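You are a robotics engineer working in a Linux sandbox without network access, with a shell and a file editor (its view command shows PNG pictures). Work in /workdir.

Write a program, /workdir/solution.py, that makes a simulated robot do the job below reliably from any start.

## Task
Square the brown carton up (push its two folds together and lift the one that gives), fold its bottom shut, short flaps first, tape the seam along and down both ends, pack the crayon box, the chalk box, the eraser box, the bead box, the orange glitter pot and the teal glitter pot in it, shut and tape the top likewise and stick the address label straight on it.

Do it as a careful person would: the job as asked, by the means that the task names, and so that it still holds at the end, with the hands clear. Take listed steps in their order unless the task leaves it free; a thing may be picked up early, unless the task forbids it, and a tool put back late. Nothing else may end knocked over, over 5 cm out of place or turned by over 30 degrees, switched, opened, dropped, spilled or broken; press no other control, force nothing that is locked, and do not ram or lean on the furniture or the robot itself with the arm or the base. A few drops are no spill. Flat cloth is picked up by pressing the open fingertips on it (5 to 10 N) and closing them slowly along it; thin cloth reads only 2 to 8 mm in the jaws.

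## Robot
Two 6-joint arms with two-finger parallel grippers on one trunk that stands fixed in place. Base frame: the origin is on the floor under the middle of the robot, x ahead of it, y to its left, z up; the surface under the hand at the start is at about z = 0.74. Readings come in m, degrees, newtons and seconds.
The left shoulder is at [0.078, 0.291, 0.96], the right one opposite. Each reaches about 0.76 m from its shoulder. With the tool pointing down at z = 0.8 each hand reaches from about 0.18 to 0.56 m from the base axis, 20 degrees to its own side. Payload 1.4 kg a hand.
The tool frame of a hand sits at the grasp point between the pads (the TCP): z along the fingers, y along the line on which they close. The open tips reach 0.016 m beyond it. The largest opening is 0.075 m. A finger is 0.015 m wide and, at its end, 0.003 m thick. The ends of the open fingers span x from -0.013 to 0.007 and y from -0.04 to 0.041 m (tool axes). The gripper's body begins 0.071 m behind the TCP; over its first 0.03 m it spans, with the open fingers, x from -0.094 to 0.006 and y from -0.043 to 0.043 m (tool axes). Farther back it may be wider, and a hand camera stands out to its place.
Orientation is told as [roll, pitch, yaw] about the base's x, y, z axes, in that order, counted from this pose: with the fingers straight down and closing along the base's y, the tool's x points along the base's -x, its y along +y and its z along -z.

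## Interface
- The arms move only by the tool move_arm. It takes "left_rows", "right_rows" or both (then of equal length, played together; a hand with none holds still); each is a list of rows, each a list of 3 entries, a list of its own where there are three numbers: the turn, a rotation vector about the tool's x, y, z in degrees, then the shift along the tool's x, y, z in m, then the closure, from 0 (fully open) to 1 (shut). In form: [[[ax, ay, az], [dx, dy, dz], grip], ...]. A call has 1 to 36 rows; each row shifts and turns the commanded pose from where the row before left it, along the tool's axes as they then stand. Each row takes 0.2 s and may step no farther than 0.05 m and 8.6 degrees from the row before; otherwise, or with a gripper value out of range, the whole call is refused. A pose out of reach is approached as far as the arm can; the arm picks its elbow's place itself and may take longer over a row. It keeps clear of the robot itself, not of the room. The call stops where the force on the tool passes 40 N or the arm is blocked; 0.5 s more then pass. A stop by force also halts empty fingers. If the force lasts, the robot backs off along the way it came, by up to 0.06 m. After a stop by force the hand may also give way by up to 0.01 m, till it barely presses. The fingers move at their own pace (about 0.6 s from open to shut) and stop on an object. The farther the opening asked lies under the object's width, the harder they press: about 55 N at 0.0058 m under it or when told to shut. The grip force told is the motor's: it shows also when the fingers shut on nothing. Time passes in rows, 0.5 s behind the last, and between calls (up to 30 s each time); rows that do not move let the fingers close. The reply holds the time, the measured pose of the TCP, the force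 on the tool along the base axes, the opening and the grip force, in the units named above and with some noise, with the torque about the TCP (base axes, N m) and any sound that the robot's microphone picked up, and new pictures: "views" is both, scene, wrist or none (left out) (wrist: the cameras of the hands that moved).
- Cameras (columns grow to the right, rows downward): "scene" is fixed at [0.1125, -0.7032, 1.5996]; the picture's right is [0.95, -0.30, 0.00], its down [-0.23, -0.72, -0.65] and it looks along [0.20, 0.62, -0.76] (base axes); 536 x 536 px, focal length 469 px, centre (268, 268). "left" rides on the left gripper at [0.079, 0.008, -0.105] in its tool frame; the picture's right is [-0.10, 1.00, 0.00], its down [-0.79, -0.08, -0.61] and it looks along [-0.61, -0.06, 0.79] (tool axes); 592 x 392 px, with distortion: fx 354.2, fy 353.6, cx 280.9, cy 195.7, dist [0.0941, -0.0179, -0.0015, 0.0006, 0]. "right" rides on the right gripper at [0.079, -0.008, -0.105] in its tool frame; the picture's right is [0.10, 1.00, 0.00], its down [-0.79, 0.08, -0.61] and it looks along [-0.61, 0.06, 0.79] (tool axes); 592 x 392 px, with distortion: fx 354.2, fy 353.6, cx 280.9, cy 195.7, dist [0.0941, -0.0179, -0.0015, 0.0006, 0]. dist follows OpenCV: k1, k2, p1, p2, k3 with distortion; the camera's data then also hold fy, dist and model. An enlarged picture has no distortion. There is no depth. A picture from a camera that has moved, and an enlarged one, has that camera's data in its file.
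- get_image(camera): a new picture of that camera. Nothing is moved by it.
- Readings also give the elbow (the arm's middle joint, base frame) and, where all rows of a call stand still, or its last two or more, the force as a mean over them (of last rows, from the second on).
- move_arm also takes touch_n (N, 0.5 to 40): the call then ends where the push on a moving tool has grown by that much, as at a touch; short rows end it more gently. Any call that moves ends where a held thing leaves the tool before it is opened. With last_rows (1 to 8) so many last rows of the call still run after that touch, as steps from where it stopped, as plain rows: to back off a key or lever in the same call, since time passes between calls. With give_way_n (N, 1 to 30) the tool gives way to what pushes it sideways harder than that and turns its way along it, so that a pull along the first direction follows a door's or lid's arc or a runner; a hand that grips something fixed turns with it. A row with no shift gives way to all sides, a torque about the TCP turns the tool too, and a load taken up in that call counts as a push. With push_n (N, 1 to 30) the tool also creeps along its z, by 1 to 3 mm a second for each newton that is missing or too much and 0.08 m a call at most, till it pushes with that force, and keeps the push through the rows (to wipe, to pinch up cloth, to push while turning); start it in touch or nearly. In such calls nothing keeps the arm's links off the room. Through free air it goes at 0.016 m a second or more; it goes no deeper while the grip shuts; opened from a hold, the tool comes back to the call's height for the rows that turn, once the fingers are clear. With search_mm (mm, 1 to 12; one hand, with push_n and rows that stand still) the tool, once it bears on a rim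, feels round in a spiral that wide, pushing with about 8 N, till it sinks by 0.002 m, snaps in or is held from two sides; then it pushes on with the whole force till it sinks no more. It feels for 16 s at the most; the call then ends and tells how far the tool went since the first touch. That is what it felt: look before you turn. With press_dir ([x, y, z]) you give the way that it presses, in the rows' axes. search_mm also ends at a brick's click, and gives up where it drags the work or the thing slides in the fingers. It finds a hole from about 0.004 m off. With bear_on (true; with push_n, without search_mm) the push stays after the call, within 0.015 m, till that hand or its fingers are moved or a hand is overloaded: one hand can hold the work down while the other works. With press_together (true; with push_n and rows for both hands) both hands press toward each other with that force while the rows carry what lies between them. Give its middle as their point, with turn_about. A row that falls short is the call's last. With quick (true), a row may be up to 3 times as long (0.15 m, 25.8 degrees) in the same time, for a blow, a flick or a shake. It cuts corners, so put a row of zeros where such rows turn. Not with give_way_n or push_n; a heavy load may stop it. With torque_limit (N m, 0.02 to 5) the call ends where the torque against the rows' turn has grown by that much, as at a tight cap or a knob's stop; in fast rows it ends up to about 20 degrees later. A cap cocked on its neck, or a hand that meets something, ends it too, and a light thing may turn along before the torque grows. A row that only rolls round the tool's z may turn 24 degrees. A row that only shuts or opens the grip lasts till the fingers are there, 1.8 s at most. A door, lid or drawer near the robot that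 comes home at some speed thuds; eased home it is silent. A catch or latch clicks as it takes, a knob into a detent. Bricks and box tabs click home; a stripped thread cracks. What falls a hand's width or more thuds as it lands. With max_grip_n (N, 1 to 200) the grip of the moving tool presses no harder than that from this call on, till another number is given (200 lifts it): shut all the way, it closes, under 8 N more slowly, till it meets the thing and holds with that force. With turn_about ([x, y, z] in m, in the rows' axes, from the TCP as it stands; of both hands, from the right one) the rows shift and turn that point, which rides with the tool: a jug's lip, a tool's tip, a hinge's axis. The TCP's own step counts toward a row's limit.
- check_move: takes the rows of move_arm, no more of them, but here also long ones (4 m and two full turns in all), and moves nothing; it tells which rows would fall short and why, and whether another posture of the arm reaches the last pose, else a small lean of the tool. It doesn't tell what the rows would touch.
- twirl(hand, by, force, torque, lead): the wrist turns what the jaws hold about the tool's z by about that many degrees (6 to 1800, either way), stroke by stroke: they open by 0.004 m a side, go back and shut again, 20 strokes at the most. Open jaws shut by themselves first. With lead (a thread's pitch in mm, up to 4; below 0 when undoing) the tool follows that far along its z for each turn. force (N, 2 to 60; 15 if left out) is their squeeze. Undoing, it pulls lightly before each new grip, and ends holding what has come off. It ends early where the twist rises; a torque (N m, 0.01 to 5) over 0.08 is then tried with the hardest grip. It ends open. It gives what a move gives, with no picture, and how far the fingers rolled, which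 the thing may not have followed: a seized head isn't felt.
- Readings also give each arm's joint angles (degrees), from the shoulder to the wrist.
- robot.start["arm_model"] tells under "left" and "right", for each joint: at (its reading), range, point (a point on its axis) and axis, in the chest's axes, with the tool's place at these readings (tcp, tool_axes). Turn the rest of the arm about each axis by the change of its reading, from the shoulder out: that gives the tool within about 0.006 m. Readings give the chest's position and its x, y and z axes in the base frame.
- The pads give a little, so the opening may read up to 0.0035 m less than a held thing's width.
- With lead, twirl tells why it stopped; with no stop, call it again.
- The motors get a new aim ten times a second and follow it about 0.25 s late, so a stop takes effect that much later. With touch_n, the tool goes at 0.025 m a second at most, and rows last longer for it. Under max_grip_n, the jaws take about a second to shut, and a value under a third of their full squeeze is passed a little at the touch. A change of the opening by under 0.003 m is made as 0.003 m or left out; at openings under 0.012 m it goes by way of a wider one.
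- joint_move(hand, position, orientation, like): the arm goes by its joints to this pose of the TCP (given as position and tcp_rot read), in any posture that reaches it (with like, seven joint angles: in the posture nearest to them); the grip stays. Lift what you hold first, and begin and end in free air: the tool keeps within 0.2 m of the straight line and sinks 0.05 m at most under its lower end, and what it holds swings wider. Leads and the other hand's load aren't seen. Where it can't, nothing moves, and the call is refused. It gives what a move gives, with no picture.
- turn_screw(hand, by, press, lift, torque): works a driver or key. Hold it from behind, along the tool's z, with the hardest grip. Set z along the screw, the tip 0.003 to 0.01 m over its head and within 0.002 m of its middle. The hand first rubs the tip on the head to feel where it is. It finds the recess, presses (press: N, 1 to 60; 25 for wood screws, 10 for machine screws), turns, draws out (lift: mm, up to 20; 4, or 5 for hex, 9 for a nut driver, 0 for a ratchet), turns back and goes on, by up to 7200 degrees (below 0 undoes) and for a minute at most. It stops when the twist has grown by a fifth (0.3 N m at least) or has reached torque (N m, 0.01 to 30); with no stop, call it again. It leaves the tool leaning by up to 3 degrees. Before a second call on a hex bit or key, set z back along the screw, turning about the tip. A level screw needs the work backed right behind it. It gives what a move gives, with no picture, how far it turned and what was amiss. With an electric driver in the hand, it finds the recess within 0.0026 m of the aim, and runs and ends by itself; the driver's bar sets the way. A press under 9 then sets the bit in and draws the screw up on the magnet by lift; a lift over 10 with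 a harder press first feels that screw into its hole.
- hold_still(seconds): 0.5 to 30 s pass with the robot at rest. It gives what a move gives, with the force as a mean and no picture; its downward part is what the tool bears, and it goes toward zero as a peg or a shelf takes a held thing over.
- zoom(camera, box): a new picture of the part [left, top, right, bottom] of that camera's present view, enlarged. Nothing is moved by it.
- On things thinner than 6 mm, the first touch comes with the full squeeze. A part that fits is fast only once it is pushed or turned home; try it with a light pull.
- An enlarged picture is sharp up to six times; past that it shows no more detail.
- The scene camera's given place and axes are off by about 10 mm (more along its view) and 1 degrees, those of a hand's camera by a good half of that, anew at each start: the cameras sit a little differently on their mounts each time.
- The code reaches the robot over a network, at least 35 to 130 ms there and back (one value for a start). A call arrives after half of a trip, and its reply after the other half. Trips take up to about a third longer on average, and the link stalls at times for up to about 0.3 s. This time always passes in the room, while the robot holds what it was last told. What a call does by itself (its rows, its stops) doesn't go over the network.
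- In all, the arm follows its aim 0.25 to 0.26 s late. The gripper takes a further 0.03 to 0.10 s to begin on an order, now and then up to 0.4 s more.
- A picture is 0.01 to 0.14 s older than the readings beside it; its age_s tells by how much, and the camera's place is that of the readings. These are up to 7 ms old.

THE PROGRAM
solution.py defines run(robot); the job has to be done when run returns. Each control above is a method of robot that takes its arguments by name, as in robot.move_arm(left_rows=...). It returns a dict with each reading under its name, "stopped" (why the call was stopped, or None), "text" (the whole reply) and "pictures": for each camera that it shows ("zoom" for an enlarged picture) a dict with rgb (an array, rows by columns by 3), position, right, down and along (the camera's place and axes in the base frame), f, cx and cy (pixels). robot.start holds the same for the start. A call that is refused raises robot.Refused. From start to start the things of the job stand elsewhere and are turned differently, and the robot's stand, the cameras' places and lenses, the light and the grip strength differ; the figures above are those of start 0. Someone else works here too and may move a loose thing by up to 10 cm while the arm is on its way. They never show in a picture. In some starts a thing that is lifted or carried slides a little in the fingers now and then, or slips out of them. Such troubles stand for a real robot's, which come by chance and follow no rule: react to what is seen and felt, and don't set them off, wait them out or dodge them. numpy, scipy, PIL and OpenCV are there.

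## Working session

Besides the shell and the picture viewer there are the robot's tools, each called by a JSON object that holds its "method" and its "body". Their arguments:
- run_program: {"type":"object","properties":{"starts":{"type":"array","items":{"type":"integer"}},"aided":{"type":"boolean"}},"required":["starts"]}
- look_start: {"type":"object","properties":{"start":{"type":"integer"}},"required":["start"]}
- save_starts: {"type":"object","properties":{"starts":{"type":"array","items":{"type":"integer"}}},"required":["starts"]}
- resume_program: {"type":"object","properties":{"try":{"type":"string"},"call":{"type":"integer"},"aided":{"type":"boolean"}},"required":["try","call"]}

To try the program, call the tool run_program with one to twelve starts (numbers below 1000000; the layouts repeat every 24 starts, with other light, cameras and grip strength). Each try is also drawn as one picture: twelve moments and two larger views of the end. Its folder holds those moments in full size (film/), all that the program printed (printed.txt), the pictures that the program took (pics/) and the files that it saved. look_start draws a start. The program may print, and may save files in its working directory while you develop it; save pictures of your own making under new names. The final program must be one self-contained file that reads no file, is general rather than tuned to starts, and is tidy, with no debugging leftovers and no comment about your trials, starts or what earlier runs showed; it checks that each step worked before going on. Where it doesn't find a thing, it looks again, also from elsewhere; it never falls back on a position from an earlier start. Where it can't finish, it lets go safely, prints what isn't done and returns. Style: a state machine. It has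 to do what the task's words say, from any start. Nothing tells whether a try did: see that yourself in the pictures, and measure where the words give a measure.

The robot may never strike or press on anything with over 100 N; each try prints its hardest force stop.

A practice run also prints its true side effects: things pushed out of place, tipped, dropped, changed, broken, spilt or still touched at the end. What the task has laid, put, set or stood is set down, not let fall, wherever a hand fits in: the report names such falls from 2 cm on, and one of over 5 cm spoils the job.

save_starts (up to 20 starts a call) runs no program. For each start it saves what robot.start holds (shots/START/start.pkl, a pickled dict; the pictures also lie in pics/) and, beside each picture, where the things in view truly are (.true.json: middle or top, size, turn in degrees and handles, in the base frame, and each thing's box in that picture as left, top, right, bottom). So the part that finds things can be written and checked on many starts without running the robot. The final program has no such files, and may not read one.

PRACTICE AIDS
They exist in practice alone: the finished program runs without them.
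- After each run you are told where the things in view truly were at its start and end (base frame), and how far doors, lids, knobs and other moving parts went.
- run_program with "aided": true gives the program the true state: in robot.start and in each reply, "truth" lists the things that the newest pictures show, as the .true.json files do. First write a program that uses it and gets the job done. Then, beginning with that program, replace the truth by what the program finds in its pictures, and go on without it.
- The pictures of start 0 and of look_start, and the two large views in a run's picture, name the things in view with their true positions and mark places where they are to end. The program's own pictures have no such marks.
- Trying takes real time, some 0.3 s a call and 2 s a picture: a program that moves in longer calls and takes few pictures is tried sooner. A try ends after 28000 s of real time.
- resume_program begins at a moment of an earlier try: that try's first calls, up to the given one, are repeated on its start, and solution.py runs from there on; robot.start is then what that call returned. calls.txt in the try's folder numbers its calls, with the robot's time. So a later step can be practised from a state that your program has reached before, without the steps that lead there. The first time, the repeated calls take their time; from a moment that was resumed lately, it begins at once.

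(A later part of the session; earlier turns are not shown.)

```bash
cd /workdir && grep -E "^  #[0-9]+ \(|heard" runs/129_start29/log.txt | sed 's/t[0-9]* move_arm !!  heard://' | awk '{printf "%s;", $0} END {print ""}' | sed 's/  */ /g' | tr ';' '\n' | awk 'BEGIN{n=0} {print}' | awk '{ if (match($0, /#[0-9]+/)) c=substr($0,RSTART+1,RLENGTH-1)+0; if ((c>=286 && c<=312) || (c>=472 && c<=500)) print }' | paste - - | column -t -s $'\t' | cut -c1-150
```

```text
bash: column: command not found
```

```bash
cd /workdir && cat > dev/tp.py <<'E'
import re,sys
# dev/tp.py RUNDIR [n-th taping ...]: one line per taping: call goal(z,pushx,pushz)>roller
out=[];cur=None
for l in open('runs/%s/log.txt'%sys.argv[1]):
    if l.startswith('== tape'): cur=[l.strip()]; out.append(cur)
    elif l.startswith('=='): cur=None
    elif cur is not None:
        m=re.match(r'  #(\d+) \((.*?)\) \((.*?)\) trim \((.*?)\)',l)
        if m: g=m[2].split(','); r=m[3].split(','); t=m[4].split(','); cur.append('%s,%s f%s,%s t%s>(%s,%s)'%(g[0],g[1],g[3],g[4],t[2],r[0],r[2]))
        elif 'heard' in l: cur.append('*'+l.split('heard:')[1].strip().upper())
for k,c in enumerate(out):
    if len(sys.argv)<3 or str(k) in sys.argv[2:]: print('  '.join(c)); print()
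E
python3 dev/tp.py 129_start29; python3 dev/tp.py 129_start25
```

```text
== tape #278 t518 wall 592  -121,-42 f3,0 t10>(-115,-46)  *RIP  -115,-42 f5,0 t11>(-116,-43)  *RIP  -115,-31 f5,0 t14>(-113,-37)  -115,-22 f5,0 t16>(-112,-25)  *RIP  -115,-15 f5,0 t16>(-113,-15)  -115,-11 f4,0 t15>(-115,-9)  -115,-8 f4,0 t14>(-115,-7)  -115,-5 f4,0 t15>(-114,-6)  -114,-2 f4,0 t12>(-108,3)  -108,1 f3,0 t5>(-76,9)  *SNAP, RIP  -72,12 f0,-6 t0>(-56,7)  -55,12 f0,-6 t0>(-58,7)  -37,12 f0,-6 t0>(-51,7)  *RIP  -20,12 f0,-6 t0>(-25,7)  *RIP  10,12 f0,-6 t0>(10,7)  *RIP  45,12 f0,-6 t0>(45,7)  *RIP  75,12 f0,-6 t0>(72,7)  *RIP  99,12 f0,-6 t0>(95,6)  101,4 f0,-3 t0>(103,6)  110,4 f0,-3 t0>(118,-6)  118,-13 f-3,0 t3>(117,-19)  *RIP  117,-19 f-9,0 t2>(111,-17)  *RIP  117,-30 f-9,0 t-1>(111,-25)  117,-42 f-9,0 t-3>(111,-39)  *SNAP  117,-42 f-7,0 t-3>(111,-42)  117,-42 f-7,0 t-4>(117,-40)

== tape #362 t668 wall 743  -121,-42 f3,0 t10>(-113,-45)  -113,-42 f5,0 t10>(-111,-42)  -113,-31 f5,0 t15>(-110,-39)  -113,-22 f5,0 t15>(-108,-23)  -113,-15 f5,0 t16>(-106,-17)  -113,-11 f4,0 t9>(-107,1)  -107,-8 f3,0 t2>(-104,4)  -104,-5 f3,-1 t-2>(-104,3)  -104,-2 f3,-1 t-5>(-105,3)  -105,1 f3,-1 t-5>(-105,2)  -105,4 f3,-1 t-4>(-105,2)  -105,7 f3,0 t-1>(-105,2)  -105,10 f3,0 t-1>(-97,9)  -97,13 f3,-1 t-10>(-58,11)  -54,12 f0,-6 t0>(-49,8)  -43,12 f0,-6 t0>(-48,8)  -31,12 f0,-6 t0>(-38,7)  -20,12 f0,-6 t0>(-21,7)  10,12 f0,-6 t0>(-6,7)  45,12 f0,-6 t0>(1,10)  75,12 f0,-6 t0>(90,6)  99,12 f0,-6 t0>(121,-32)  127,-35 f0,-3 t0>(132,-62)  132,-62 f-9,0 t0>(117,-62)  132,-62 f-9,0 t1>(116,-63)  132,-63 f-9,0 t1>(117,-63)  132,-42 f-7,0 t6>(118,-51)  132,-42 f-7,0 t9>(124,-47)

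== tape #457 t848 wall 925  *RIP  -121,-42 f3,0 t12>(-116,-48)  -116,-42 f5,0 t12>(-116,-42)  *RIP  -116,-31 f5,0 t15>(-114,-36)  -116,-22 f5,0 t14>(-112,-21)  *RIP  -116,-15 f5,0 t15>(-111,-16)  -116,-11 f4,0 t11>(-114,-5)  -114,-8 f4,0 t9>(-114,-4)  -114,-5 f4,0 t8>(-114,-5)  -114,-2 f4,0 t10>(-114,-5)  -114,1 f4,0 t10>(-110,2)  *RIP  -110,4 f3,0 t5>(-84,10)  *RIP  -80,12 f0,-6 t0>(-60,9)  *RIP  -60,12 f0,-6 t0>(-63,10)  *RIP  -40,12 f0,-6 t0>(-54,9)  *RIP  -20,12 f0,-6 t0>(-25,9)  *RIP  10,12 f0,-6 t0>(9,9)  *RIP  45,12 f0,-6 t0>(45,9)  *RIP  75,12 f0,-6 t0>(72,9)  *RIP  99,12 f0,-6 t0>(98,9)  104,7 f0,-3 t0>(105,8)  112,6 f0,-3 t0>(119,-2)  119,-9 f-3,-1 t5>(120,-18)  *RIP  120,-18 f-9,0 t4>(117,-16)  *RIP  120,-30 f-9,0 t1>(117,-25)  120,-42 f-9,0 t-1>(116,-39)  *SNAP  120,-42 f-7,0 t-3>(116,-39)  120,-42 f-7,0 t-5>(121,-38)

== tape #301 t548 wall 603  *RIP  -121,-42 f3,0 t13>(-117,-50)  -117,-42 f5,0 t13>(-117,-42)  -117,-31 f5,0 t15>(-115,-35)  -117,-22 f5,0 t17>(-113,-26)  *RIP  -117,-15 f5,0 t18>(-112,-16)  -117,-11 f4,0 t12>(-111,-1)  *RIP  -111,-8 f3,0 t4>(-105,5)  *RIP  -105,-5 f3,-1 t-11>(-62,6)  -58,12 f0,-6 t0>(-49,7)  *RIP  -45,12 f0,-6 t0>(-48,7)  -33,12 f0,-6 t0>(-37,7)  *RIP  -20,12 f0,-6 t0>(-21,7)  *RIP  10,12 f0,-6 t0>(10,8)  *RIP  45,12 f0,-6 t0>(46,8)  *RIP  75,12 f0,-6 t0>(74,9)  *RIP  99,12 f0,-6 t0>(96,10)  102,7 f0,-3 t0>(107,8)  114,6 f0,-3 t0>(122,-11)  *RIP  122,-15 f-9,0 t2>(114,-18)  *RIP  122,-30 f-9,0 t1>(113,-28)  122,-42 f-9,0 t-1>(113,-39)  *SNAP  122,-42 f-7,0 t-1>(112,-41)  122,-42 f-7,0 t-2>(118,-40)
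```

```bash
cd /workdir && W=190 dev/r.sh 129_start29 278 472 | grep -E "gun|carton|begun|held|cut|both|==" | cut -c1-190; dev/m.sh 129_start29 3 0.9 begun held
```

```text
== tape #278 t518 wall 592
   #281 gun (340,-405) -80 o0.83 c1.44 s0.32 err (4,-2) 0
#288 t531 gun r (315,-354,745) e(1,0,0) r(0,-1,0) f(2,-2,-8) w22 F7 L(14,9,-26)
   #290 carton (476,-43,861) -37 th90 (90,90,96,89) o0.90 c1.87 s0.82 |  Kb:90 Fb:90 Lb:90 Rb:90
#311 begun l (-58,10,58) e(8,0,9) r3 f(0,0,-15) w70 | r (-9,31,253) e(5,0,-6) r2 f(0,1,-6) w22 T(473,-45,861) -38  Kb:90 Fb:90 Lb:90 Rb:90
#318 held l (0,63,57) e(0,-2,7) r2 f(0,-1,-18) w0 | r (-10,31,253) e(5,0,-6) r2 f(0,1,-5) w22 T(473,-45,861) -39  Kb:90 Fb:90 Lb:90 Rb:90
#332 cut l (0,62,57) e(2,-2,7) r3 f(0,-1,-19) w0 | r (-213,33,286) e(0,6,-3) r1 f(-2,-6,5) w22 T(477,-48,861) -37  Kb:90 Fb:90 Lb:90 Rb:90
   #340 gun (346,-411) -78 o0.83 c1.45 s0.28 err (6,-2) 0
== check_tape #343 t623 wall 710
   #344 carton (479,-46,861) -36 th90 (90,90,90,90) o0.96 c1.94 s1.00 | 
   #362 carton (478,-46,861) -36 th88 (85,84,92,90) o0.95 c1.89 s2.88 |  Kb:90 Fb:90 Lb:90 Rb:90
== centre #362 t668 wall 743
== tape #362 t668 wall 743
   #366 carton (478,-45,861) -36 th88 (90,90,92,90) o0.93 c1.71 s0.92 |  Kb:90 Fb:90 Lb:90 Rb:90
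#368 both l (-68,18,57) e(5,7,8) r3 f(2,-1,-16) w70 T(476,-49,861) -37  Kb:90 Fb:90 Lb:90 Rb:90
   #372 gun (345,-412) -78 o0.84 c1.45 s0.31 err (5,-3) 0
#379 t702 gun r (319,-361,745) e(2,1,0) r(0,0,0) f(1,0,0) w22 F5 L(13,9,-24)
   #381 carton (478,-45,861) -36 th88 (90,90,92,91) o0.91 c1.87 s0.84 |  Kb:90 Fb:90 Lb:90 Rb:90
#408 begun l (-65,15,58) e(6,4,9) r3 f(2,-1,-16) w70 | r (-13,29,254) e(4,0,-6) r1 f(0,1,-6) w22 T(476,-46,861) -36  Kb:90 Fb:90 Lb:90 Rb:90
#415 held l (1,61,55) e(-1,-2,4) r1 f(1,-2,-17) w0 | r (-14,29,254) e(3,-1,-6) r1 f(0,1,-5) w22 T(476,-46,861) -35  Kb:90 Fb:90 Lb:90 Rb:90
#427 cut l (1,61,56) e(0,-5,5) r2 f(0,-1,-17) w0 | r (-222,47,297) e(1,4,-6) r1 f(-1,-5,4) w22 T(474,-49,861) -35  Kb:90 Fb:90 Lb:90 Rb:90
   #435 gun (351,-414) -79 o0.85 c1.54 s0.26 err (8,-2) 1
== check_tape #438 t802 wall 892
   #439 carton (476,-47,861) -35 th88 (90,90,90,90) o0.97 c1.96 s1.00 | 
   #457 carton (476,-47,861) -35 th88 (84,84,92,91) o0.96 c1.90 s2.89 |  Kb:90 Fb:90 Lb:90 Rb:90
== centre #457 t848 wall 925
== tape #457 t848 wall 925
   #461 carton (476,-46,861) -36 th88 (90,90,89,90) o0.93 c1.72 s0.92 |  Kb:90 Fb:90 Lb:90 Rb:90
#463 both l (-65,19,58) e(7,6,9) r3 f(1,-1,-15) w70 T(473,-50,861) -36  Kb:90 Fb:90 Lb:90 Rb:90
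   #466 gun (349,-412) -79 o0.84 c1.46 s0.34 err (6,0) 1
```

View /workdir/tmp/m.png

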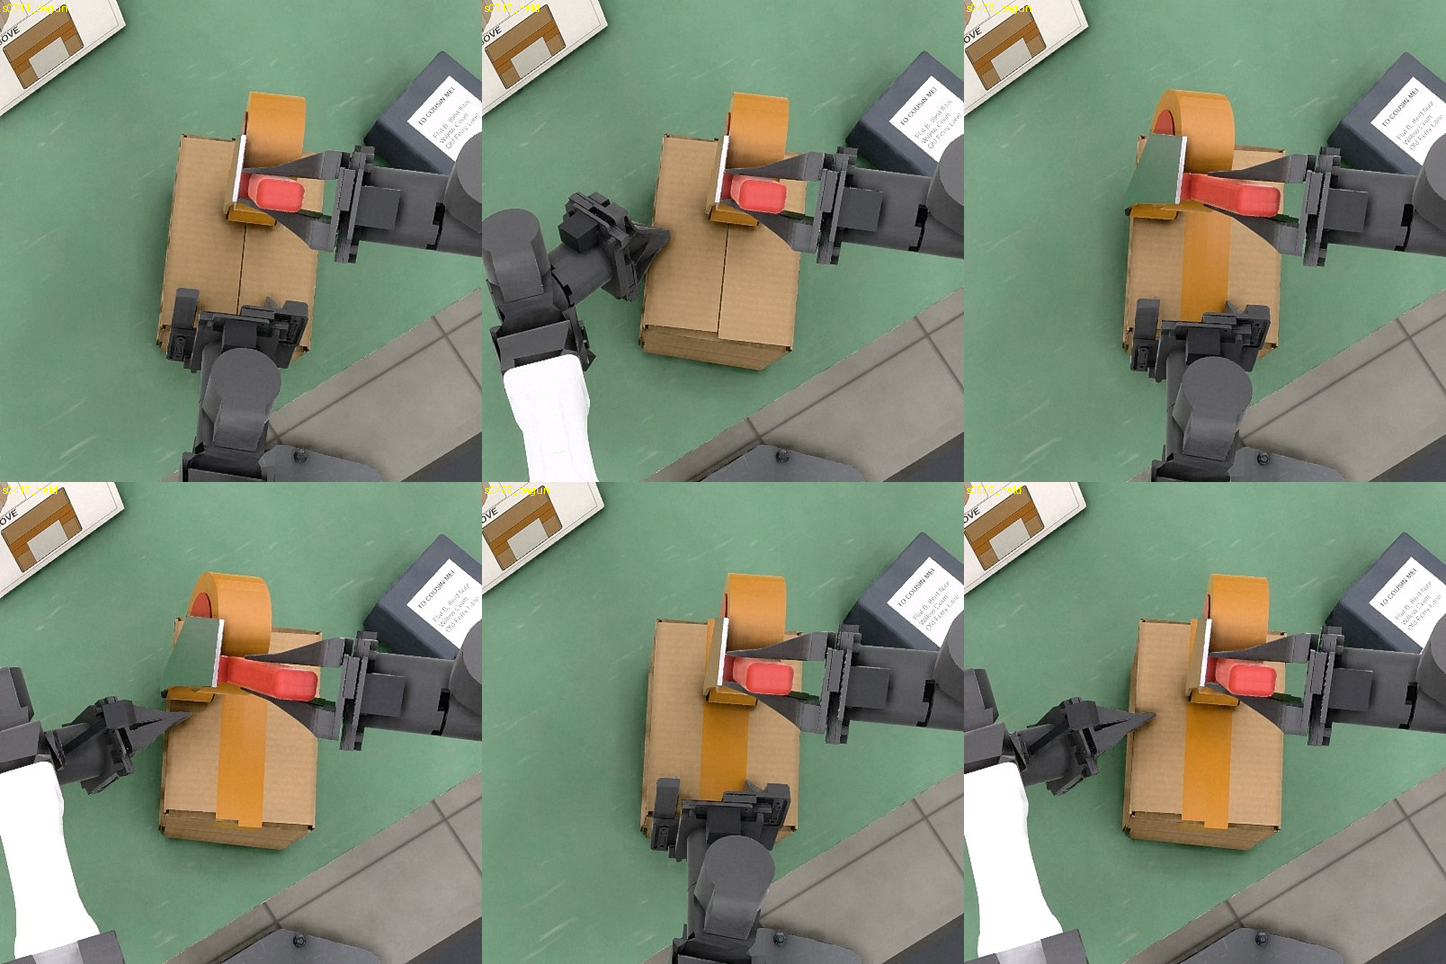

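```bash
cd /workdir && for d in $(ls -d runs/12[4-8]_* runs/117_* runs/104_*); do r=${d#runs/}; python3 dev/tp.py $r | grep . | sed 's/\*RIP  //g; s/  10,12 f0.*//; s/== tape.*wall [0-9]*//' | cut -c1-560 | sed "s/^/$r: /"; done; grep -h "heard" runs/129_start29/log.txt | sed 's/.*heard/heard/' | sort | uniq -c
```

```text
104_start14:   -116,-55 f3,0 t8>(-116,-55)  -115,-51 f5,0 t13>(-115,-51)  -113,-35 f5,0 t18>(-113,-35)  -112,-15 f5,0 t18>(-112,-15)  -76,8 f4,0 t9>(-76,8)  -49,7 f1,-3 t-5>(-49,7)  *RIP, RIP  -41,7 f0,-6 t-5>(-41,7)  -21,7 f0,-6 t-5>(-21,7)  12,7 f0,-6 t-5>(12,7)  46,7 f0,-6 t-5>(46,7)  75,7 f0,-6 t-5>(75,7)  96,8 f0,-6 t-5>(96,8)  101,8 f0,-3 t-5>(101,8)  108,6 f0,-3 t-5>(108,6)  125,-15 f0,-3 t-5>(125,-15)  116,-22 f-9,0 t0>(116,-22)  115,-29 f-9,0 t-1>(115,-29)  115,-39 f-9,0 t-3>(115,-39)  *SNAP  113,-42 f-7,0 t-3>(113,-42)  119,-40 f-7,0 t-4>(119,-40)
117_start14:   -121,-42 f3,0 t8>(-118,-42)  -118,-42 f5,0 t6>(-119,-40)  -118,-31 f5,0 t9>(-118,-35)  -118,-21 f5,0 t10>(-118,-23)  -118,-18 f5,0 t13>(-118,-23)  -118,-15 f5,0 t13>(-118,-15)  -118,-12 f5,0 t14>(-118,-14)  -118,-9 f5,0 t14>(-118,-9)  -118,-6 f5,0 t3>(-49,13)  -49,12 f1,-3 t-4>(-26,6)  *SNAP, RIP, RIP  -20,12 f0,-6 t-4>(-18,6)
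126_start12:   -121,-42 f3,0 t9>(-120,-44)  -120,-42 f5,0 t11>(-121,-44)  -120,-31 f5,0 t12>(-118,-33)  -120,-22 f5,0 t15>(-118,-27)  -120,-15 f5,0 t12>(-118,-10)  -120,-11 f4,0 t11>(-118,-10)  -120,-8 f4,0 t12>(-119,-10)  -120,-5 f4,0 t10>(-118,-2)  -118,-2 f4,0 t6>(-113,5)  -113,1 f3,0 t3>(-112,7)  -112,4 f3,0 t1>(-112,7)  -112,7 f3,-1 t1>(-111,8)  -111,10 f3,-1 t-2>(-97,11)  -97,12 f2,-3 t-8>(-65,11)  -61,12 f0,-6 t0>(-60,11)  -70,12 f0,-6 t0>(-64,10)  -45,12 f0,-6 t0>(-58,11)  -20,12 f0,-6 t0>(-26,11)
     24 heard: rip
      2 heard: snap
      1 heard: snap, rip
```

```bash
cd /workdir && cat dev/dry.py dev/off.py; cat src/g6_label.py | sed -n 1,150p
```

```text
"""kinematic dry run: python3 dev/dry.py [-v] layouts..."""
import sys,time,traceback
from off import *
import lib
VERB='-v' in sys.argv
LINES=[]
def _log(*a):
    LINES.append(' '.join(map(str,a)))
    if VERB: print(*a)
lib.log=_log
for n in ('seen','tape_views','inside_view','label_view'): setattr(lib,n,lambda *a,**k: None)
LAY=pickle.load(open('/workdir/tmp/layouts.pkl','rb'))
class Refused(Exception): pass
FakeRobot.Refused=Refused; FakeRobot.calls=0
W={}
def play(self,paths,**o):
    job=W['job']; n=max(len(p) for p in paths.values()); W['t']+=.2*n+.6
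    for h,path in paths.items():
        a=self.arms[h]; q=np.array([r[0] for r in path])
        skip=W.get('target'); things={k:v for k,v in self.things.items() if k not in('carton',skip) and not(k=='gun' and h=='right')}
        if 'gun' in self.things and h=='left': things['gun']=self.things['gun']
        m,r=a.balls(q)
        for k,t in things.items():
            d=(distance_to(t,m)-r).min()
            if d<.004 and not(k=='feeder' and job.state=='label' and d>-.004): W['hits'].setdefault((job.state,h,k),[]).append(d)
        rj=room_in_joints(q).min()
        if rj<1: W['hits'].setdefault((job.state,h,'joints'),[]).append(rj/1000)
        d=min((distance_to(b,m[:,4:])-np.minimum(r[4:],.022)).min() for b in (STAND,MAST))
        if d<-.003: W['hits'].setdefault((job.state,h,'stand'),[]).append(d)
        was=a.grip; a.q=a.aim=q[-1]; a.grip=path[-1][1]; a.force=path[-1][2]
        a.width=max(WIDEST*(1-a.grip),W['width'][h])
        if was==1 and a.grip<1: W['width'][h]=0
    g=self.clearance('left',self.left.q[None],[],self.right.q)[0]
    if g<-.003: W['hits'].setdefault((job.state,'both','arms'),[]).append(g)
    return True
Body.play=play; Body.regain=lambda s,h: None; Body.wait=lambda s,t: None; Body.picture=lambda s,*a,**k: None; Body.look=lambda s,*a,**k: None; Body.overview=lambda s: None
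def wrapf(name,pre):
    f=getattr(lib,name)
    def g(*a,**k): pre(*a,**k); return f(*a,**k)
    setattr(lib,name,g)
wrapf('take_gun',lambda *a: W['width'].update(right=.021))
def prepick(body,name,place,grip): W['width']['left']=section(GOODS[name],grip._replace(skew=0)); W['target']=name
wrapf('pick',prepick)
lib.dbg=lib.arms=lambda *a,**k: None
_stand=StandingUp.stand
def stand(s): s.arm.grip=min(s.arm.grip,.99); W['width'][s.hand]=.003; _log('  stand room',s.hand,round(s.room)); _stand(s); W['width'][s.hand]=0
StandingUp.stand=stand
_lf=Folding.left_flap
def lf(s,b):
    b.left.grip=min(b.left.grip,.99); W['width']['left']=.003; _lf(s,b)
Folding.left_flap=lf
def glance(self,guess,hand,**d): self.body.things['carton']=guess; return guess
Eyes.glance=glance
def posture(self,guess): self.body.park(*HANDS); self.body.things['carton']=guess; return guess
Eyes.posture=posture; Eyes.tape_missing=lambda s,c: False; Eyes.in_carton=lambda *a: True; Eyes.label=lambda s,p,slope=0: p
lib.where=lambda e: '@'+' > '.join(f.line[:60] for f in traceback.extract_tb(e.__traceback__)[1:-1]) if isinstance(e,Trouble) else traceback.format_exc(); lib.keep=lib.dump=lambda *a,**k: None
def seek(self,*names):
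    self.body.park(*self.body.idle); self.table=W['table']
    for n in names:
        self.note(n,self.places.get(n) or W['places'][n])
    return []
Eyes.seek=seek; Eyes.confirm=lambda s,n,h: True
def flat(self,guess=None):
    f=guess or W['flat']; self.body.things['carton']=moved(FLAT,f); return f
Eyes.flat=flat
def carton(self,guess,**d):
    self.body.things['carton']=guess; self.body.unblock(panel_corners(guess).reshape(-1,3)); return guess
Eyes.carton=carton
def cal(self):
    for h in HANDS:
        P=calibration_poses(self.body,h,self.flat,11)
        if len(P)<11: _log('!! calibration poses',h,len(P))
    return 'survey'
Job.calibrate=cal
def dry(n,until=None):
    pl,tb,fl=LAY[n]; pl={k:Pose(*v) for k,v in pl.items()}
    if n==19: pl['gun']=level(.42,-.24,TABLE,0)
    if n==23: pl['gun']=level(.47,-.19,TABLE,0)
    if n==16: pl['bead box']=level(.4,.4,TABLE,20)
    job=Job(FakeRobot(n)); del LINES[:]
    W.update(job=job,places=pl,table=tb,flat=Pose(*fl),t=0,hits={},width=dict(left=0,right=0),target=None)
    t0=time.time(); seq=[]; err=''
    try:
        while job.state and job.state!=until:
            if job.state in ('label','pack','square') and job.state not in seq: pickle.dump(job,open('/workdir/tmp/job%d_%s.pkl'%(n,job.state),'wb'))
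            _log('==',job.state); seq.append(job.state); t1=time.time(); job.step()
            if time.time()-t1>12: _log('!! slow',seq[-1],round(time.time()-t1))
    except Exception as e: err=traceback.format_exc()[-400:] if not isinstance(e,Trouble) else str(e)
    c=Counter(seq)
    print('L%d sim %.0fs cpu %.0fs'%(n,W['t'],time.time()-t0),{k:v for k,v in c.items() if k in('make_room','place_flat','pack','return_gun')},err,'TODO',job.todo)
    open('/workdir/tmp/dry%d.txt'%n,'w').write('\n'.join(LINES))
    for l in LINES:
        if l.startswith(('TROUBLE','!!','  slide')): print('     ',l[:400])
    for k,v in W['hits'].items(): print('      HIT',k,round(1000*min(v)))
    return job
if __name__=='__main__':
    for a in sys.argv[1:]:
        if a!='-v': dry(int(a)); sys.stdout.flush()
import sys,json,glob,pickle; sys.path.insert(0,'/workdir/tmp')
from lib import *
np.set_printoptions(precision=3, suppress=True, linewidth=200)
class FakeRobot:
    def __init__(s,n=12): s.start=pickle.load(open('/workdir/shots/%d/start.pkl'%n,'rb'))
def fake_body():
    b=Body(FakeRobot())
    for h,a in b.arms.items(): a.q=a.aim=a.angles(PARK[h])
    return b
def truth(n):
    T={}
    for f in sorted(glob.glob('/workdir/shots/%d/pics/*.true.json'%n)):
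        j=json.load(open(f))
        for t in (j['things'] if isinstance(j,dict) else j): T[t['name']]=t
    return T
def log(*a): print(*a)
def ints(v): return '(' + ','.join('%d' % round(x) for x in v) + ')'
import lib; lib.log=log
def why(b,h,poses,obstacles=(),width=None):
    out=[]
    for P in poses:
        q=b.arms[h].angles(P); m,r=b.arms[h].balls(q[None],width); s='j%s:%.0f'%(ints(q),room_in_joints(q))
        if len(obstacles):
            d=np.array([distance_to(o,m[0])-r for o in obstacles]); k=np.unravel_index(d.argmin(),d.shape); s+=' o%d b%d %.0f'%(k[0],k[1],1000*d.min())
        out.append(s)
    print('   ',' | '.join(out))
lib.ints=ints; lib.dbg=lib.arms=lambda *a,**k: None
EDGE={0:.18,1:.25,2:.20,3:.26,4:.33,5:.31,6:.30,7:.29,8:.27,9:.26,10:.27,11:.34,12:.24,13:.20,14:.30,15:.31,16:.22,17:.38,18:.31,19:.19,20:.30,21:.30,22:.2,23:.21}
def work_spot_of(n):
    x=float(np.clip(.47,EDGE[n]+.125,max(EDGE[n]+.30,.45))); return x,-.05-.5*max(x-.47,0),-38
def flat_truth(T):
    if 'brown carton' in T: t=T['brown carton']; return level(*t['centre'][:2],TABLE,t['yaw'])@level(.0732,0,0,0)
    t=T['brown carton back wall']; return level(*t['centre'][:2],TABLE,heading(t['axis'])+90)@level(-.0765,0,0,0)
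import zlib
def _unpack(o):
    if isinstance(o, dict): return {k: _unpack(v) for k, v in o.items()}
    if isinstance(o, list): return [_unpack(v) for v in o]
    if isinstance(o, tuple):
        if o[0] == '__nt__': return getattr(lib,o[1])(*_unpack(o[2]))
        if o[0] == '__t__': return tuple(_unpack(o[1]))
        x = object.__new__(getattr(lib,o[1])); x.__dict__.update(_unpack(o[2])); return x
    return o
def load_job(path):
    calls, packed, truth = pickle.loads(zlib.decompress(open(glob.glob('/workdir/runs/'+path+'*')[0],'rb').read()))
    job=_unpack(packed); b=job.eyes.body=job.body; b.left,b.right=b.arms['left'],b.arms['right']; return job


# ---------------------------------------------------------------- the label
#
# The label's frame: x from the end that stands out of the feeder to the other, z up.

LABEL = vec(.114, .076)
LABEL_HEIGHT, FREE_LENGTH = TABLE + .075, .101
LAYING = (48, 38, 28, 18, 10)


def feeder_under(label):
    return block(label, (-.033, -.06, -.075), (.085, .06, -.001))


def put_finger(body, hand, points, carton, force, partners):
    """Press shut fingertips on the lid at the first of these points; give tool axes that suit them all."""
    arm = body.arms[hand]
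    R = body.attitude(hand, [points[0] + .03 * Z, *points[::-1]], [TABLE_TOP] + body.surroundings,
                      [[carton.hull]] * (len(points) + 1), partners)
    if arm.force.any():
        body.move(**{hand: [FREE, arm.aimed.shifted(.04 * Z)]}, speed=.08)
    body.approach(hand, tip_at(points[0] + .025 * Z, R), 1, 0)
    body.move(**{hand: [tip_at(points[0], R), -force * Z]}, speed=.05)
    return R


class Labelling:
    """The right hand pinches the label's free end, draws it off, and lays it from its other end on.

    The pinch has a bearing in the label's plane and one or the other finger on top. The hand cannot be
    held level, so the held end is pitched and twisted, at the feeder and over the lid, as far as needed."""

    def __init__(self, body, label, carton):
        self.body, self.label, self.carton = body, label, carton
        others = [TABLE_TOP] + [thing for name, thing in body.things.items() if name not in ("carton", "feeder")]
        at_feeder = [(pitch, twist) for pitch in (0, 10, 20, 30, 40) for twist in (0, 10, 20, 30, 38)]
        at_lid = [(turn, pitch, twist) for turn in (0, 180) for pitch in (20, 30, 40) for twist in (0, 10, 20, 28)]
        steep, plans = ATTITUDES[ATTITUDES[:, 2, 2] < -.6][::2], []
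        for pinch in [(bearing, flip) for bearing in range(-100, 101, 10) for flip in (1, -1)]:
            picks = body.easiest("right", [self.drawing(pinch, *bend) for bend in at_feeder], others + [carton.hull],
                                 width=.02, touched=[feeder_under(label)])
            lays = body.easiest("right", [[self.choose(pinch, *bend).pose(LAYING[0], .012), self.pose(LAYING[-1]), self.off(.03)]
                                          for bend in at_lid], others + [feeder_under(label)], width=.01,
                                touched=[carton.hull])
            pick_costs = crowding(picks[:, None], 14) + [.01 * pitch ** 2 + .02 * twist ** 2 for pitch, twist in at_feeder]
            lay_costs = crowding(lays[:, None], 14) + [.005 * pitch ** 2 + .1 * twist ** 2 for _, pitch, twist in at_lid]
            pick, lay = pick_costs.argmin(), lay_costs.argmin()
            if min(picks[pick], lays[lay]) > -3:
                self.choose(pinch, *at_lid[lay])
                pin = body.ease("left", tip_at(self.pin, steep), width=0, touched=[carton.hull],
                                partner=body.right.angles(self.pose(LAYING[-1]))).max()
                plans.append((pick_costs[pick] + lay_costs[lay] + crowding(vec(pin), 16), pinch, at_feeder[pick], at_lid[lay]))
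        if not plans:
            raise Trouble("the label is out of reach")
        _, pinch, pick, lay = min(plans)
        log("  label", min(plans))
        self.way = self.drawing(pinch, *pick)
        self.choose(pinch, *lay)

    @staticmethod
    def holding(point, pinch, pitch, twist):
        """The hand in the label's axes, with the middle of the held end at a point."""
        bearing, flip = pinch
        R = rot(Y, pitch) @ rot(X, -np.sign(bearing) * twist) @ rot(Z, bearing) @ axes(X, y=flip * Z)
        return tip_at(point - .021 * np.clip(bearing / 40, -1, 1) * Y, R)

    def drawing(self, pinch, pitch, twist):
        """The hand before the label, on it, and drawing it out and up."""
        on = self.holding(-.045 * X, pinch, pitch, twist)
        return [self.label @ on.shifted(by) for by in
                (-.03 * unit(on.R[:, 2] * vec(1, 1, 0)), 0, vec(-.02, 0, .015), vec(-.005, 0, .11))]

    def choose(self, pinch, turn, pitch, twist):
        self.hold = pinch, pitch, twist
        self.place = self.aim = self.carton.pose @ level(0, -.028, HINGE_HEIGHT[LEFT] + SKIN, turn)
        return self

    @property
    def pin(self):
        return self.place @ vec(.032, 0, .001) + .012 * self.carton.pose.R[:, 1]

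    def pose(self, slope, above=0.0):
        """The hand while the label slopes down to its place on the lid."""
        pinch, pitch, twist = self.hold
        held = vec(LABEL[0] / 2 - FREE_LENGTH * cos(slope), 0, FREE_LENGTH * sin(slope) + above + .0003 * twist)
        return self.aim @ self.holding(held, pinch, max(pitch, slope - 18), twist)

    def off(self, distance):
        """The hand when it has slid so far off the laid label."""
        pose = self.pose(LAYING[-1])
        return pose.shifted(distance * (unit(-pose.R[:, 2] * vec(1, 1, 0) - self.place.R[:, 0]) + .27 * Z))

    def take(self):
        body = self.body
        before, on, *drawn = self.way
        body.approach("right", before, closure(.03), 0)
        body.move(right=on, speed=.05)
        body.settle("right")
        body.move(right=[1] * 4)
        body.move(right=drawn, speed=.04)
        body.right.carry(self.holding(np.zeros(3), self.hold[0], 0, 0).inverse(), vec((.04, 0, -.02, .045), (.08, 0, -.045, .045)))

    def bring(self):
        self.body.travel("right", self.pose(LAYING[0], .05), pace=.7)
        self.body.right.carry()
        self.lower()

    def lower(self):
        """Until the far end just lies on the lid, where it does not stick yet."""
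        self.body.move(right=self.pose(LAYING[0], .012), speed=.08)
        self.body.settle("right")
        self.body.move(right=[self.pose(slope) for slope in LAYING[:3]], speed=.04)
        self.body.settle("right", tries=1)

    def correct(self, seen):
        """Lift it off again and lay it so that what is seen comes to its place."""
        self.body.move(right=self.pose(LAYING[1], .012), speed=.04)
        self.aim = self.place @ seen.inverse() @ self.aim
        self.lower()

    def stick(self):
        body = self.body
        body.move(right=[self.pose(slope) for slope in LAYING[3:]], speed=.04)
        put_finger(body, "left", [self.pin], self.carton, 7, [body.right.q])
        body.move(right=[closure(.016)] * 3)
        body.move(right=self.off(.045), speed=.04)
        body.move(left=[FREE, body.left.aimed.shifted(.04 * Z)], speed=.08)
        body.park("left", "right")

    def smooth(self):
        """The left hand holds the carton while the right one strokes the label down, from the middle line out."""
        body = self.body
        strokes = [[self.place @ vec(x, y, .001) for x in (.048, -.08)] for y in (0, -.025, .025)]
        ends = [point for stroke in strokes for point in stroke]
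        put_finger(body, "left", [self.carton.pose @ vec(0, .055, HINGE_HEIGHT[LEFT] + SKIN)], self.carton, 10,
                   body.right.angles(stack([tip_at(point, pointing(60, 25)) for point in ends])))
        R = put_finger(body, "right", ends, self.carton, 6, [body.left.q])
        for k, (start, end) in enumerate(strokes):
            if k:
                body.move(right=[tip_at(start + .015 * Z, R), tip_at(start, R), -6 * Z], speed=.08)
            body.move(right=(tip_at(end, R), 2 * unit(end - start) - 6 * Z), speed=.06); log("   stroke", ints(1000 * self.place.local(body.right.tip)))
            body.move(right=(tip_at(end + .015 * Z, R), FREE), speed=.08)
        body.move(left=[FREE, body.left.aimed.shifted(.04 * Z)], speed=.08)
```

```bash
cd /workdir && cp -r src src_129
python3 - <<'E'
exec(open('dev/ed.py').read())
sub('g1_square','''    OPENING = ((35, 10), (45, 6), (60, 4), (75, 3), (90, 2), (105, 2))''','''    OPENING = ((28, 7), (36, 6), (46, 5), (60, 4), (75, 3), (90, 3), (105, 3))''')
sub('g1_square','''[self.above("left"), self.backing(15), self.backing(105), *self.retreat("left")]''','''[self.above("left"), *map(self.backing, (15, 75, 105)), *self.retreat("left")]''')
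sub('g1_square','''*map(self.leading, (45, 90, 134))''','''*map(self.leading, (25, 60, 90, 134))''')
between('g1_square','''    @staticmethod
    def fold(corner):''','''    def reach(self, width):''','''    @staticmethod
    def fold(corner):
        """Where the fold that stays is: once its wall is steep it is pushed along, to keep the other in reach."""
        return np.interp(corner, (70, 105), (-.18, -.115))

    def backing(self, corner):
        return self.finger("left", self.fold(corner) - .004, np.interp(corner, (60, 85), (.003, .012)), -35 - 10 * (corner - 15) / 90)

    def leading(self, corner):
        return self.finger("right", self.fold(corner) + LONG + SHORT * cos(corner) + .002 * sin(corner),
                           .002 + SHORT * sin(corner), np.interp(corner, (30, 60, 90, 135), (18, 25, 40, 35)))

    def retreat(self, hand):
        if hand == "left":
            return [self.finger("left", self.fold(105) - x, z, lean)
                    for x, z, lean in ((.034, .02, -45), (.074, .06, -35), (.12, .1, -25))]
        return [self.leading(134).shifted(self.flat.R @ vec(x, 0, z)) for x, z in ((.01, .03), (.06, .075), (.16, .09))]

    def lying(self, corner, fold=-.115):
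        middle = vec(fold + LONG / 2 + SHORT / 2 * cos(corner), 0, SKIN + SHORT / 2 * sin(corner))
        return Carton(self.flat @ Pose(middle, rot(X, 90)), corner, OPEN, OPEN)

''')
between('g1_square','''        body.move([(self.above("left", .001), -2 * Z)''','''        body.move([3 * along,''','''        body.move([(self.above("left", .001), -2 * Z), left(-.184, .001, -35), *[force * along - Z] * 2],
                  [(self.above("right", .003), -2.5 * Z), right(.188, .003, 30), *[-force * along - 1.5 * Z] * 2], speed=.04)
        flat_span = norm(body.left.tip - body.right.tip); arms("pressed %.1f" % (1000 * flat_span))
        for x, z, lean in ((.186, .03, 20), (.184, .041, 18), (.181, .052, 18), (.178, .063, 18)):
            body.move(right=(right(x, z, lean), -force * along), speed=.035); arms("lifted %.1f" % (1000 * norm(body.left.tip - body.right.tip)))
            if norm(body.left.tip - body.right.tip) < flat_span - .003:
                return True
''')
sub('g1_square','''self.DEPTH * np.tan(np.radians(8 - part * (option[0] - 8))) + .02, WIDEST)''','''self.DEPTH * np.tan(np.radians(8 - part * (option[0] - 8))) + .02 - .015 * part, WIDEST)''')

# job: squaring and standing up
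between('h_job','''        squaring.reach(width)''','''    def true_up(self):''','''        self.outcomes = [squaring.lying(65), squaring.lying(35, -.16), squaring.lying(4, -.18)]
        squaring.reach(width)
        if not near(self.eyes.flat(self.flat), self.flat, .006, 2) or not squaring.pop(force):
            return "place_flat"
        body.things["carton"] = self.outcomes[0]
        squaring.open(); dbg("opened")
        return "stand_up"

    def stand_up(self):
        body = self.body
        body.park("right")
        lying = self.see_carton(*self.outcomes, spread=.025, shear=14)
        self.outcomes[0] = lying
        if lying.corner < 15:
            return "place_flat"
        if lying.pose.R[2, 2] < .5:
            self.outcomes[1] = self.carton = self.work._replace(corner=lying.corner)
            StandingUp(body, "left", LEFT, lying, self.carton).stand()
        return "true_up"

''')
between('h_job','''    def true_up(self):''','''    # -------------------------------------------------------------- shutting and taping an end''','''    def true_up(self):
        """Bring the tube to its spot and square it, with the far flap leaned in as a brace."""
        carton = self.see_carton(spread=.02, turn=10, shear=12)
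        lean_far_flap(self.body, carton, truing_shapes(carton, self.work)); dbg("trued")
        self.carton = self.work.folded([FAR], 25)
        self.body.park("left")
        return "crease"

    def crease(self):
        body, carton = self.body, self.see_carton(shear=10, bend=(6, 15, 6, 6))
        if carton.upper[FAR] < 10 or abs(carton.corner - 90) > 16 or not near(carton.pose, self.work.pose, .03, 10):
            return "true_up"
        if carton.upper[FAR] > 42 and abs(carton.corner - 90) < 9:
            self.done(SQUARE)
            return "centre"
        crease_far_flap(body, carton); dbg("creased")
        self.carton = body.things["carton"] = carton.folded([FAR], 60)._replace(corner=90.0)
        body.park("right")
        return "crease"

''')
between('h_job','''    def see_carton(self, **doubt):''','''        if carton is None:''','''    def see_carton(self, *guesses, **doubt):
        guesses = guesses or [self.carton]
        carton = self.eyes.carton(guesses, **doubt) or self.eyes.carton(guesses, **{**doubt, "spread": .05, "turn": 20})
''')
sub('h_job','''AFTER_TROUBLE = {"fold"''','''AFTER_TROUBLE = {"square": "stand_up", "fold"''')
sub('h_job','''self.flat = self.flat_goal = self.carton = self.work = None''','''self.flat = self.flat_goal = self.outcomes = self.carton = self.work = None''')
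sub('h_job','''"square": 8, "true_up": 6,''','''"square": 8, "stand_up": 10, "true_up": 6, "crease": 8,''')
sub('g7_see','''    def carton(self, guess, views=1, **doubt):
        """The carton as it is now, from a guess and at least so many views; None if it is not like that."""
        body = self.body
''','''    def carton(self, guesses, views=1, **doubt):
        """The carton as it is now, from the best of these guesses and at least so many views; None if it is like none."""
        body, guess = self.body, guesses[0]
''')
sub('g7_see','''            fit = locate_carton(cameras, guess, **doubt); seen("carton", fit, cameras, guess, doubt)
            if fit.own > .75''','''            fit = max((locate_carton(cameras, other, **doubt) for other in guesses), key=lambda fit: fit.own * fit.contrast); seen("carton", fit, cameras, guess, doubt)
            if fit.own > .75''')
sub('g7_see','''Carton(pose, carton.corner + x[3], tuple''','''Carton(pose, np.clip(carton.corner + x[3], 2, 135), tuple''')

# truing and creasing
sub('g2_flaps','''both hands first lead the tube through these, and the left holds on."""''','''and both hands first lead the tube through these."""''')
sub('g2_flaps','''        keys = pinch_keys(carton.upper[LEFT], *[0] * (count + 4), radius=.057)''','''        keys = pinch_keys(carton.upper[LEFT], *[0] * (count + 3), radius=.057) + [clear_of(0)]''')
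sub('g2_flaps','''+ [closure(.045)] * 3 + [right[-1]], speed=.08, spin=30)
''','''+ [closure(.045)] * 3 + [right[-1]], speed=.08, spin=30)
    if shapes:
        body.move(left=[closure(.045)] * 3 + [left[-1]], speed=.08)
''')
between('g2_flaps','''    beyond = np.clip(90 + 1.5''','''def crease_far_flap''','''    beyond = np.clip(90 + 2.2 * (90 - carton.corner), 60, 126)
    opening = [goal._replace(pose=carton.pose.toward(goal.pose, part), corner=carton.corner + part * (90 - carton.corner))
               for part in (1 / 3, 2 / 3)]
    return opening + [goal._replace(pose=goal.pose.turned(rot(Z, .7 * (90 - corner)), goal.pose.p), corner=corner)
                      for corner in (90, (90 + beyond) / 2, beyond, (90 + beyond) / 2, 90)]


''')
sub('g2_flaps',''', keys, carton.flaps_up(FAR), partner=body.left.q)''',''', keys, carton.flaps_up(FAR))''')
sub('g2_flaps','''liking=lambda stance: 0, partner=None):''','''liking=lambda stance: 0):''')
sub('g2_flaps','''obstacles, width=0, partner=partner)
    rooms = rooms.reshape(len(ways), -1)''','''obstacles, width=0).reshape(len(ways), -1)''')

# pin
sub('g2_flaps','''np.maximum((15, 33, 52, 69), start)) + [clear_of(69, .02)]''','''np.maximum((15, 33, 52, PINNED), start)) + [clear_of(PINNED, .02)]''')
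sub('g2_flaps','''((69, .052), (90, .048))]''','''((PINNED, .052), (90, .048))]''')
sub('g2_flaps','''for angle in (60, 64, 90)], partners)''','''for angle in (PINNED - 9, PINNED - 5, 90)], partners, upright=600)''')
sub('g2_flaps','''.folded([LEFT], 69)''','''.folded([LEFT], PINNED)''')
sub('g2_flaps','''SPAN = (.07, -62, 1)''','''SPAN, PINNED = (.07, -62, 1), 75''')
sub('d_body','''partners, enough=18):''','''partners, upright=30):''')
sub('d_body','''crowding(np.transpose(rooms), enough) + 30 * ATTITUDES[chosen, 2, 2])''','''crowding(np.transpose(rooms)) + upright * ATTITUDES[chosen, 2, 2])''')
sub('g2_flaps','''        self.follow(self.shut(NEAR, FAR, LEFT), bend=(0, 0, 5, 0))
''','''        self.follow(self.shut(NEAR, FAR, LEFT), bend=(0, 0, 5, 0))
        if norm(body.right.tip - self.pin[1] @ TIP) > .028:
            raise Trouble("the left flap has slipped from under the finger")
''')

# tape
between('g3_tape','''        for z in np.arange(-.011, .05, .003):''','''        for x in np.linspace(self.roller[0] + .004''','''        if "rip" not in self.body.heard:
            raise Trouble("the tape does not unwind")
        for step in range(20):
            x, _, z = self.roller
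            wall = x if z < -.004 else wall
            if x > wall + .02:
                break
            if x < wall + .003:
                self.roll(wall, .003 * step - .011, -15, 3.5)
            else:
                self.trim[::2] = 0
                self.roll(x, z + .0005 * step, -15 + 300 * (x - wall), 3.5, np.interp(x - wall, (.008, .016), (-.7, -2)))
        self.trim[::2] = 0
''')
sub('g3_tape','''        The push turns downward only as the roller gets over the edge: the soft arm must neither spring ahead nor fall back."""''','''        The soft arm springs ahead from the edge. So the push turns downward as soon as the roller is up on it."""''')
sub('g3_tape','''        self.trim[2] = .008
''','''        self.trim[2], self.body.heard = .008, ""
''')
sub('d_body','''        self.things = {}
''','''        self.things, self.heard = {}, ""
''')
sub('d_body','''            arm.read(reply)
        return reply''','''            arm.read(reply)
        self.heard += "".join(re.findall("heard:.*", reply["text"]))
        return reply''')
E
sed -i "s/^def lf(s,b):/def lf(s):/; s/^    b.left.grip=min(b.left.grip,.99); W\['width'\]\['left'\]=.003; _lf(s,b)/    b=s.body; b.left.grip=min(b.left.grip,.99); W['width']['left']=.003; _lf(s)/; s/^def carton(self,guess,\*\*d):/def carton(self,guess,**d):\n    guess=guess[0]/" dev/dry.py
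sed -i "s/^def seek(self,\*names):/_begin=Taping.begin\ndef begin(s):\n    Body.heard=property(lambda b:'rip',lambda b,v:None); _begin(s)\nTaping.begin=begin\ndef seek(self,*names):/" dev/dry.py
sed -i "s/body.robot = SPY; SPY.truth/body.robot = SPY; body.heard = ''; SPY.truth/" dev/devlib.py
cat src/*.py > tmp/lib.py; cd dev; (timeout 550 python3 dry.py 5 > ../tmp/o1.txt 2>&1 & timeout 550 python3 dry.py 17 > ../tmp/o2.txt 2>&1; wait); cat ../tmp/o1.txt ../tmp/o2.txt; grep -E "hold|attitude right|stance|squaring|stand" ../tmp/dry5.txt | cut -c1-170
```

```text
L5 sim 893s cpu 94s {'make_room': 1, 'place_flat': 1, 'pack': 7, 'return_gun': 2}  TODO []
        slide 7 of 7 (50,80,-15,50,-80,-15) (128,128,129,129,129,129,129)
      HIT ('fold', 'both', 'arms') -19
      HIT ('fold', 'left', 'stand') -19
      HIT ('label', 'right', 'feeder') -9
L17 sim 900s cpu 83s {'make_room': 1, 'place_flat': 1, 'pack': 7, 'return_gun': 2}  TODO []
        slide 3 of 3 (20,80,-15,20,-80,-15) (130,130,130)
      HIT ('fold', 'both', 'arms') -24
      HIT ('tape', 'right', 'joints') -1
      HIT ('tape', 'both', 'arms') -4
      HIT ('pack', 'left', 'teal glitter pot') 2
      HIT ('pack', 'left', 'joints') -1
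      HIT ('label', 'right', 'feeder') -5
  squaring rooms (12)
== stand_up
  stand room left 14
  stand (45, 15, -1, 45, -0.02) 14
  hold right F (0.0, -32, 1) (14,21,20,19,17,20,23,20,17,28,9,24,31)
  hold left L (-0.05, 56, -1) (38,23,19,18,18,15,10,15,18,18,3,18,14)
  stance F (0.02, 21, -15) (18,15,18,20,20,19,15)
  stance F (0.005, 15, -15) (20,18,18,18,19,16,16,17)
  stance N (0.01, 9, -5) (28,26,26,24,21,16,17,17)
  hold left L (-0.09, 64, -1) (26,35,37,28,29,16,17)
  hold left R (0.08, -56, 1) (43,47,50,43,33,45,50)
  attitude right (17,17,9,21,22,21,22,21,22,21,22,21,22,21,22,21,20,21,22,21,22) (20,35,-91)
  stand room right 20
  stand (15, 15, 1, -45, -0.02) 20
  hold right F (0.01, -28, 1) (19,23,28,10,24,36)
  stance F (0.0, 12, -15) (20,16,17,17,18,19,18,19)
  stance N (-0.005, 3, 0) (30,24,23,20,19,17,16,16)
  hold left L (-0.09, 60, -1) (27,33,31,26,24,5,2)
  hold left R (0.08, -56, 1) (49,47,42,38,15,39,42)
  attitude right (23,24,18,25,25,25,25,25,20,25,25,25,25,25,25,25,22,25,25,25,25) (38,14,-91)
  attitude right (25,30,26,21,24,26,25,30,26,21,24,26,25) (21,0,-98)
```

```bash
cd /workdir/dev && python3 - <<'E'
s=open('dry.py').read()
s=s.replace("def play(self,paths,**o):\n    job=W['job'];","def src():\n    f=[f for f in traceback.extract_stack() if f.filename.endswith('lib.py') and f.name not in ('move','follow','travel','approach','park','bear','settle','step','leave')][-1]; return f.name+':'+f.line[:70]\ndef play(self,paths,**o):\n    job=W['job'];")
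s=s.replace("(job.state,h,k)","(job.end,src(),h,k)").replace("(job.state,h,'joints')","(job.end,src(),h,'joints')").replace("(job.state,h,'stand')","(job.end,src(),h,'stand')").replace("(job.state,'both','arms')","(job.end,src(),'arms')")
open('dry.py','w').write(s)
E
(timeout 550 python3 dry.py 5 > ../tmp/o1.txt 2>&1 & timeout 550 python3 dry.py 17 > ../tmp/o2.txt 2>&1; wait); cat ../tmp/o1.txt ../tmp/o2.txt;  grep -E "hold left L|attitude right" ../tmp/dry17.txt | cut -c1-170
```

```text
L5 sim 893s cpu 91s {'make_room': 1, 'place_flat': 1, 'pack': 7, 'return_gun': 2}  TODO []
        slide 7 of 7 (50,80,-15,50,-80,-15) (128,128,129,129,129,129,129)
      HIT ('bottom', 'short_flaps:body.move(right=[(self.toe[-2].shifted(.012 * Z), FREE), self.toe[3]],', 'arms') -14
      HIT ('top', 'left_flap:body.move(left=[(closure(.02), FREE)] * 2 + [self.turn[6], drawn_back(', 'left', 'stand') -19
      HIT ('top', 'left_flap:body.move(left=[(closure(.02), FREE)] * 2 + [self.turn[6], drawn_back(', 'arms') -19
      HIT ('top', 'left_flap:body.move(right=(self.pin[1], -6 * Z), speed=.04); arms("flat")', 'arms') -19
      HIT ('top', 'left_flap:body.move(right=-12 * Z); dbg("pinned")', 'arms') -19
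      HIT ('top', 'right_flap:body.approach("left", lean[0].shifted(.015 * Z), closure(.045), 0)', 'left', 'stand') -15
      HIT ('top', 'bring:self.body.travel("right", self.pose(LAYING[0], .05), pace=.7)', 'right', 'feeder') -9
L17 sim 900s cpu 81s {'make_room': 1, 'place_flat': 1, 'pack': 7, 'return_gun': 2}  TODO []
        slide 3 of 3 (20,80,-15,20,-80,-15) (130,130,130)
      HIT ('bottom', 'short_flaps:body.move(right=[(self.toe[-2].shifted(.012 * Z), FREE), self.toe[3]],', 'arms') -24
      HIT ('bottom', 'roll:self.body.move(right=(self.pose(x, z, lean), self.seam.R @ push), spee', 'right', 'joints') -1
      HIT ('bottom', 'roll:self.body.move(right=(self.pose(x, z, lean), self.seam.R @ push), spee', 'arms') -4
      HIT ('top', 'pick:body.move(left=pose, speed=.06)', 'left', 'teal glitter pot') 2
      HIT ('top', 'shut:self.move(**{hand: [1] * 3}, max_grip_n=force)', 'left', 'teal glitter pot') 2
      HIT ('top', 'pick:body.move(left=pose.shifted(.06 * Z), speed=.1)', 'left', 'teal glitter pot') 3
      HIT ('top', 'over_good:body.approach("left", (place @ gripping(grip)).shifted(.06 * Z), closu', 'left', 'joints') -1
      HIT ('top', 'pick:body.move(left=pose.shifted((good.size[2] - grip.height + .008) * Z), ', 'left', 'joints') 1
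      HIT ('top', 'pick:body.move(left=pose, speed=.06)', 'left', 'joints') 1
      HIT ('top', 'shut:self.move(**{hand: [1] * 3}, max_grip_n=force)', 'left', 'joints') 1
      HIT ('top', 'pick:body.move(left=pose.shifted(.06 * Z), speed=.1)', 'left', 'joints') -1
      HIT ('top', 'set_aside:body.travel("left", (place @ tool).shifted(.08 * Z))', 'left', 'joints') 0
      HIT ('top', 'short_flaps:body.move(right=[(self.toe[-2].shifted(.012 * Z), FREE), self.toe[3]],', 'arms') -14
      HIT ('top', 'press_flap:body.bear("right", [(pose, force(*key)) for pose, key in zip(way[2:], ', 'arms') -5
      HIT ('top', 'bring:self.body.travel("right", self.pose(LAYING[0], .05), pace=.7)', 'right', 'feeder') -5
  hold left L (-0.05, 52, -1) (28,27,22,21,21,18,13,18,21,21,21,21,13)
  hold left L (-0.09, 64, -1) (37,33,34,25,29,16,17)
  attitude right (17,16,8,21,22,21,22,21,20,21,22,21,22,21,22,21,22,21,22,21,22) (45,38,-81)
  hold left L (-0.09, 60, -1) (24,31,29,17,24,8,12)
  attitude right (18,17,9,21,22,21,22,21,22,21,22,21,22,21,22,21,21,21,22,21,22) (20,35,-91)
  attitude right (38,29,34,29,34,31,34,29,43,29,36,31,40) (38,14,-91)
```

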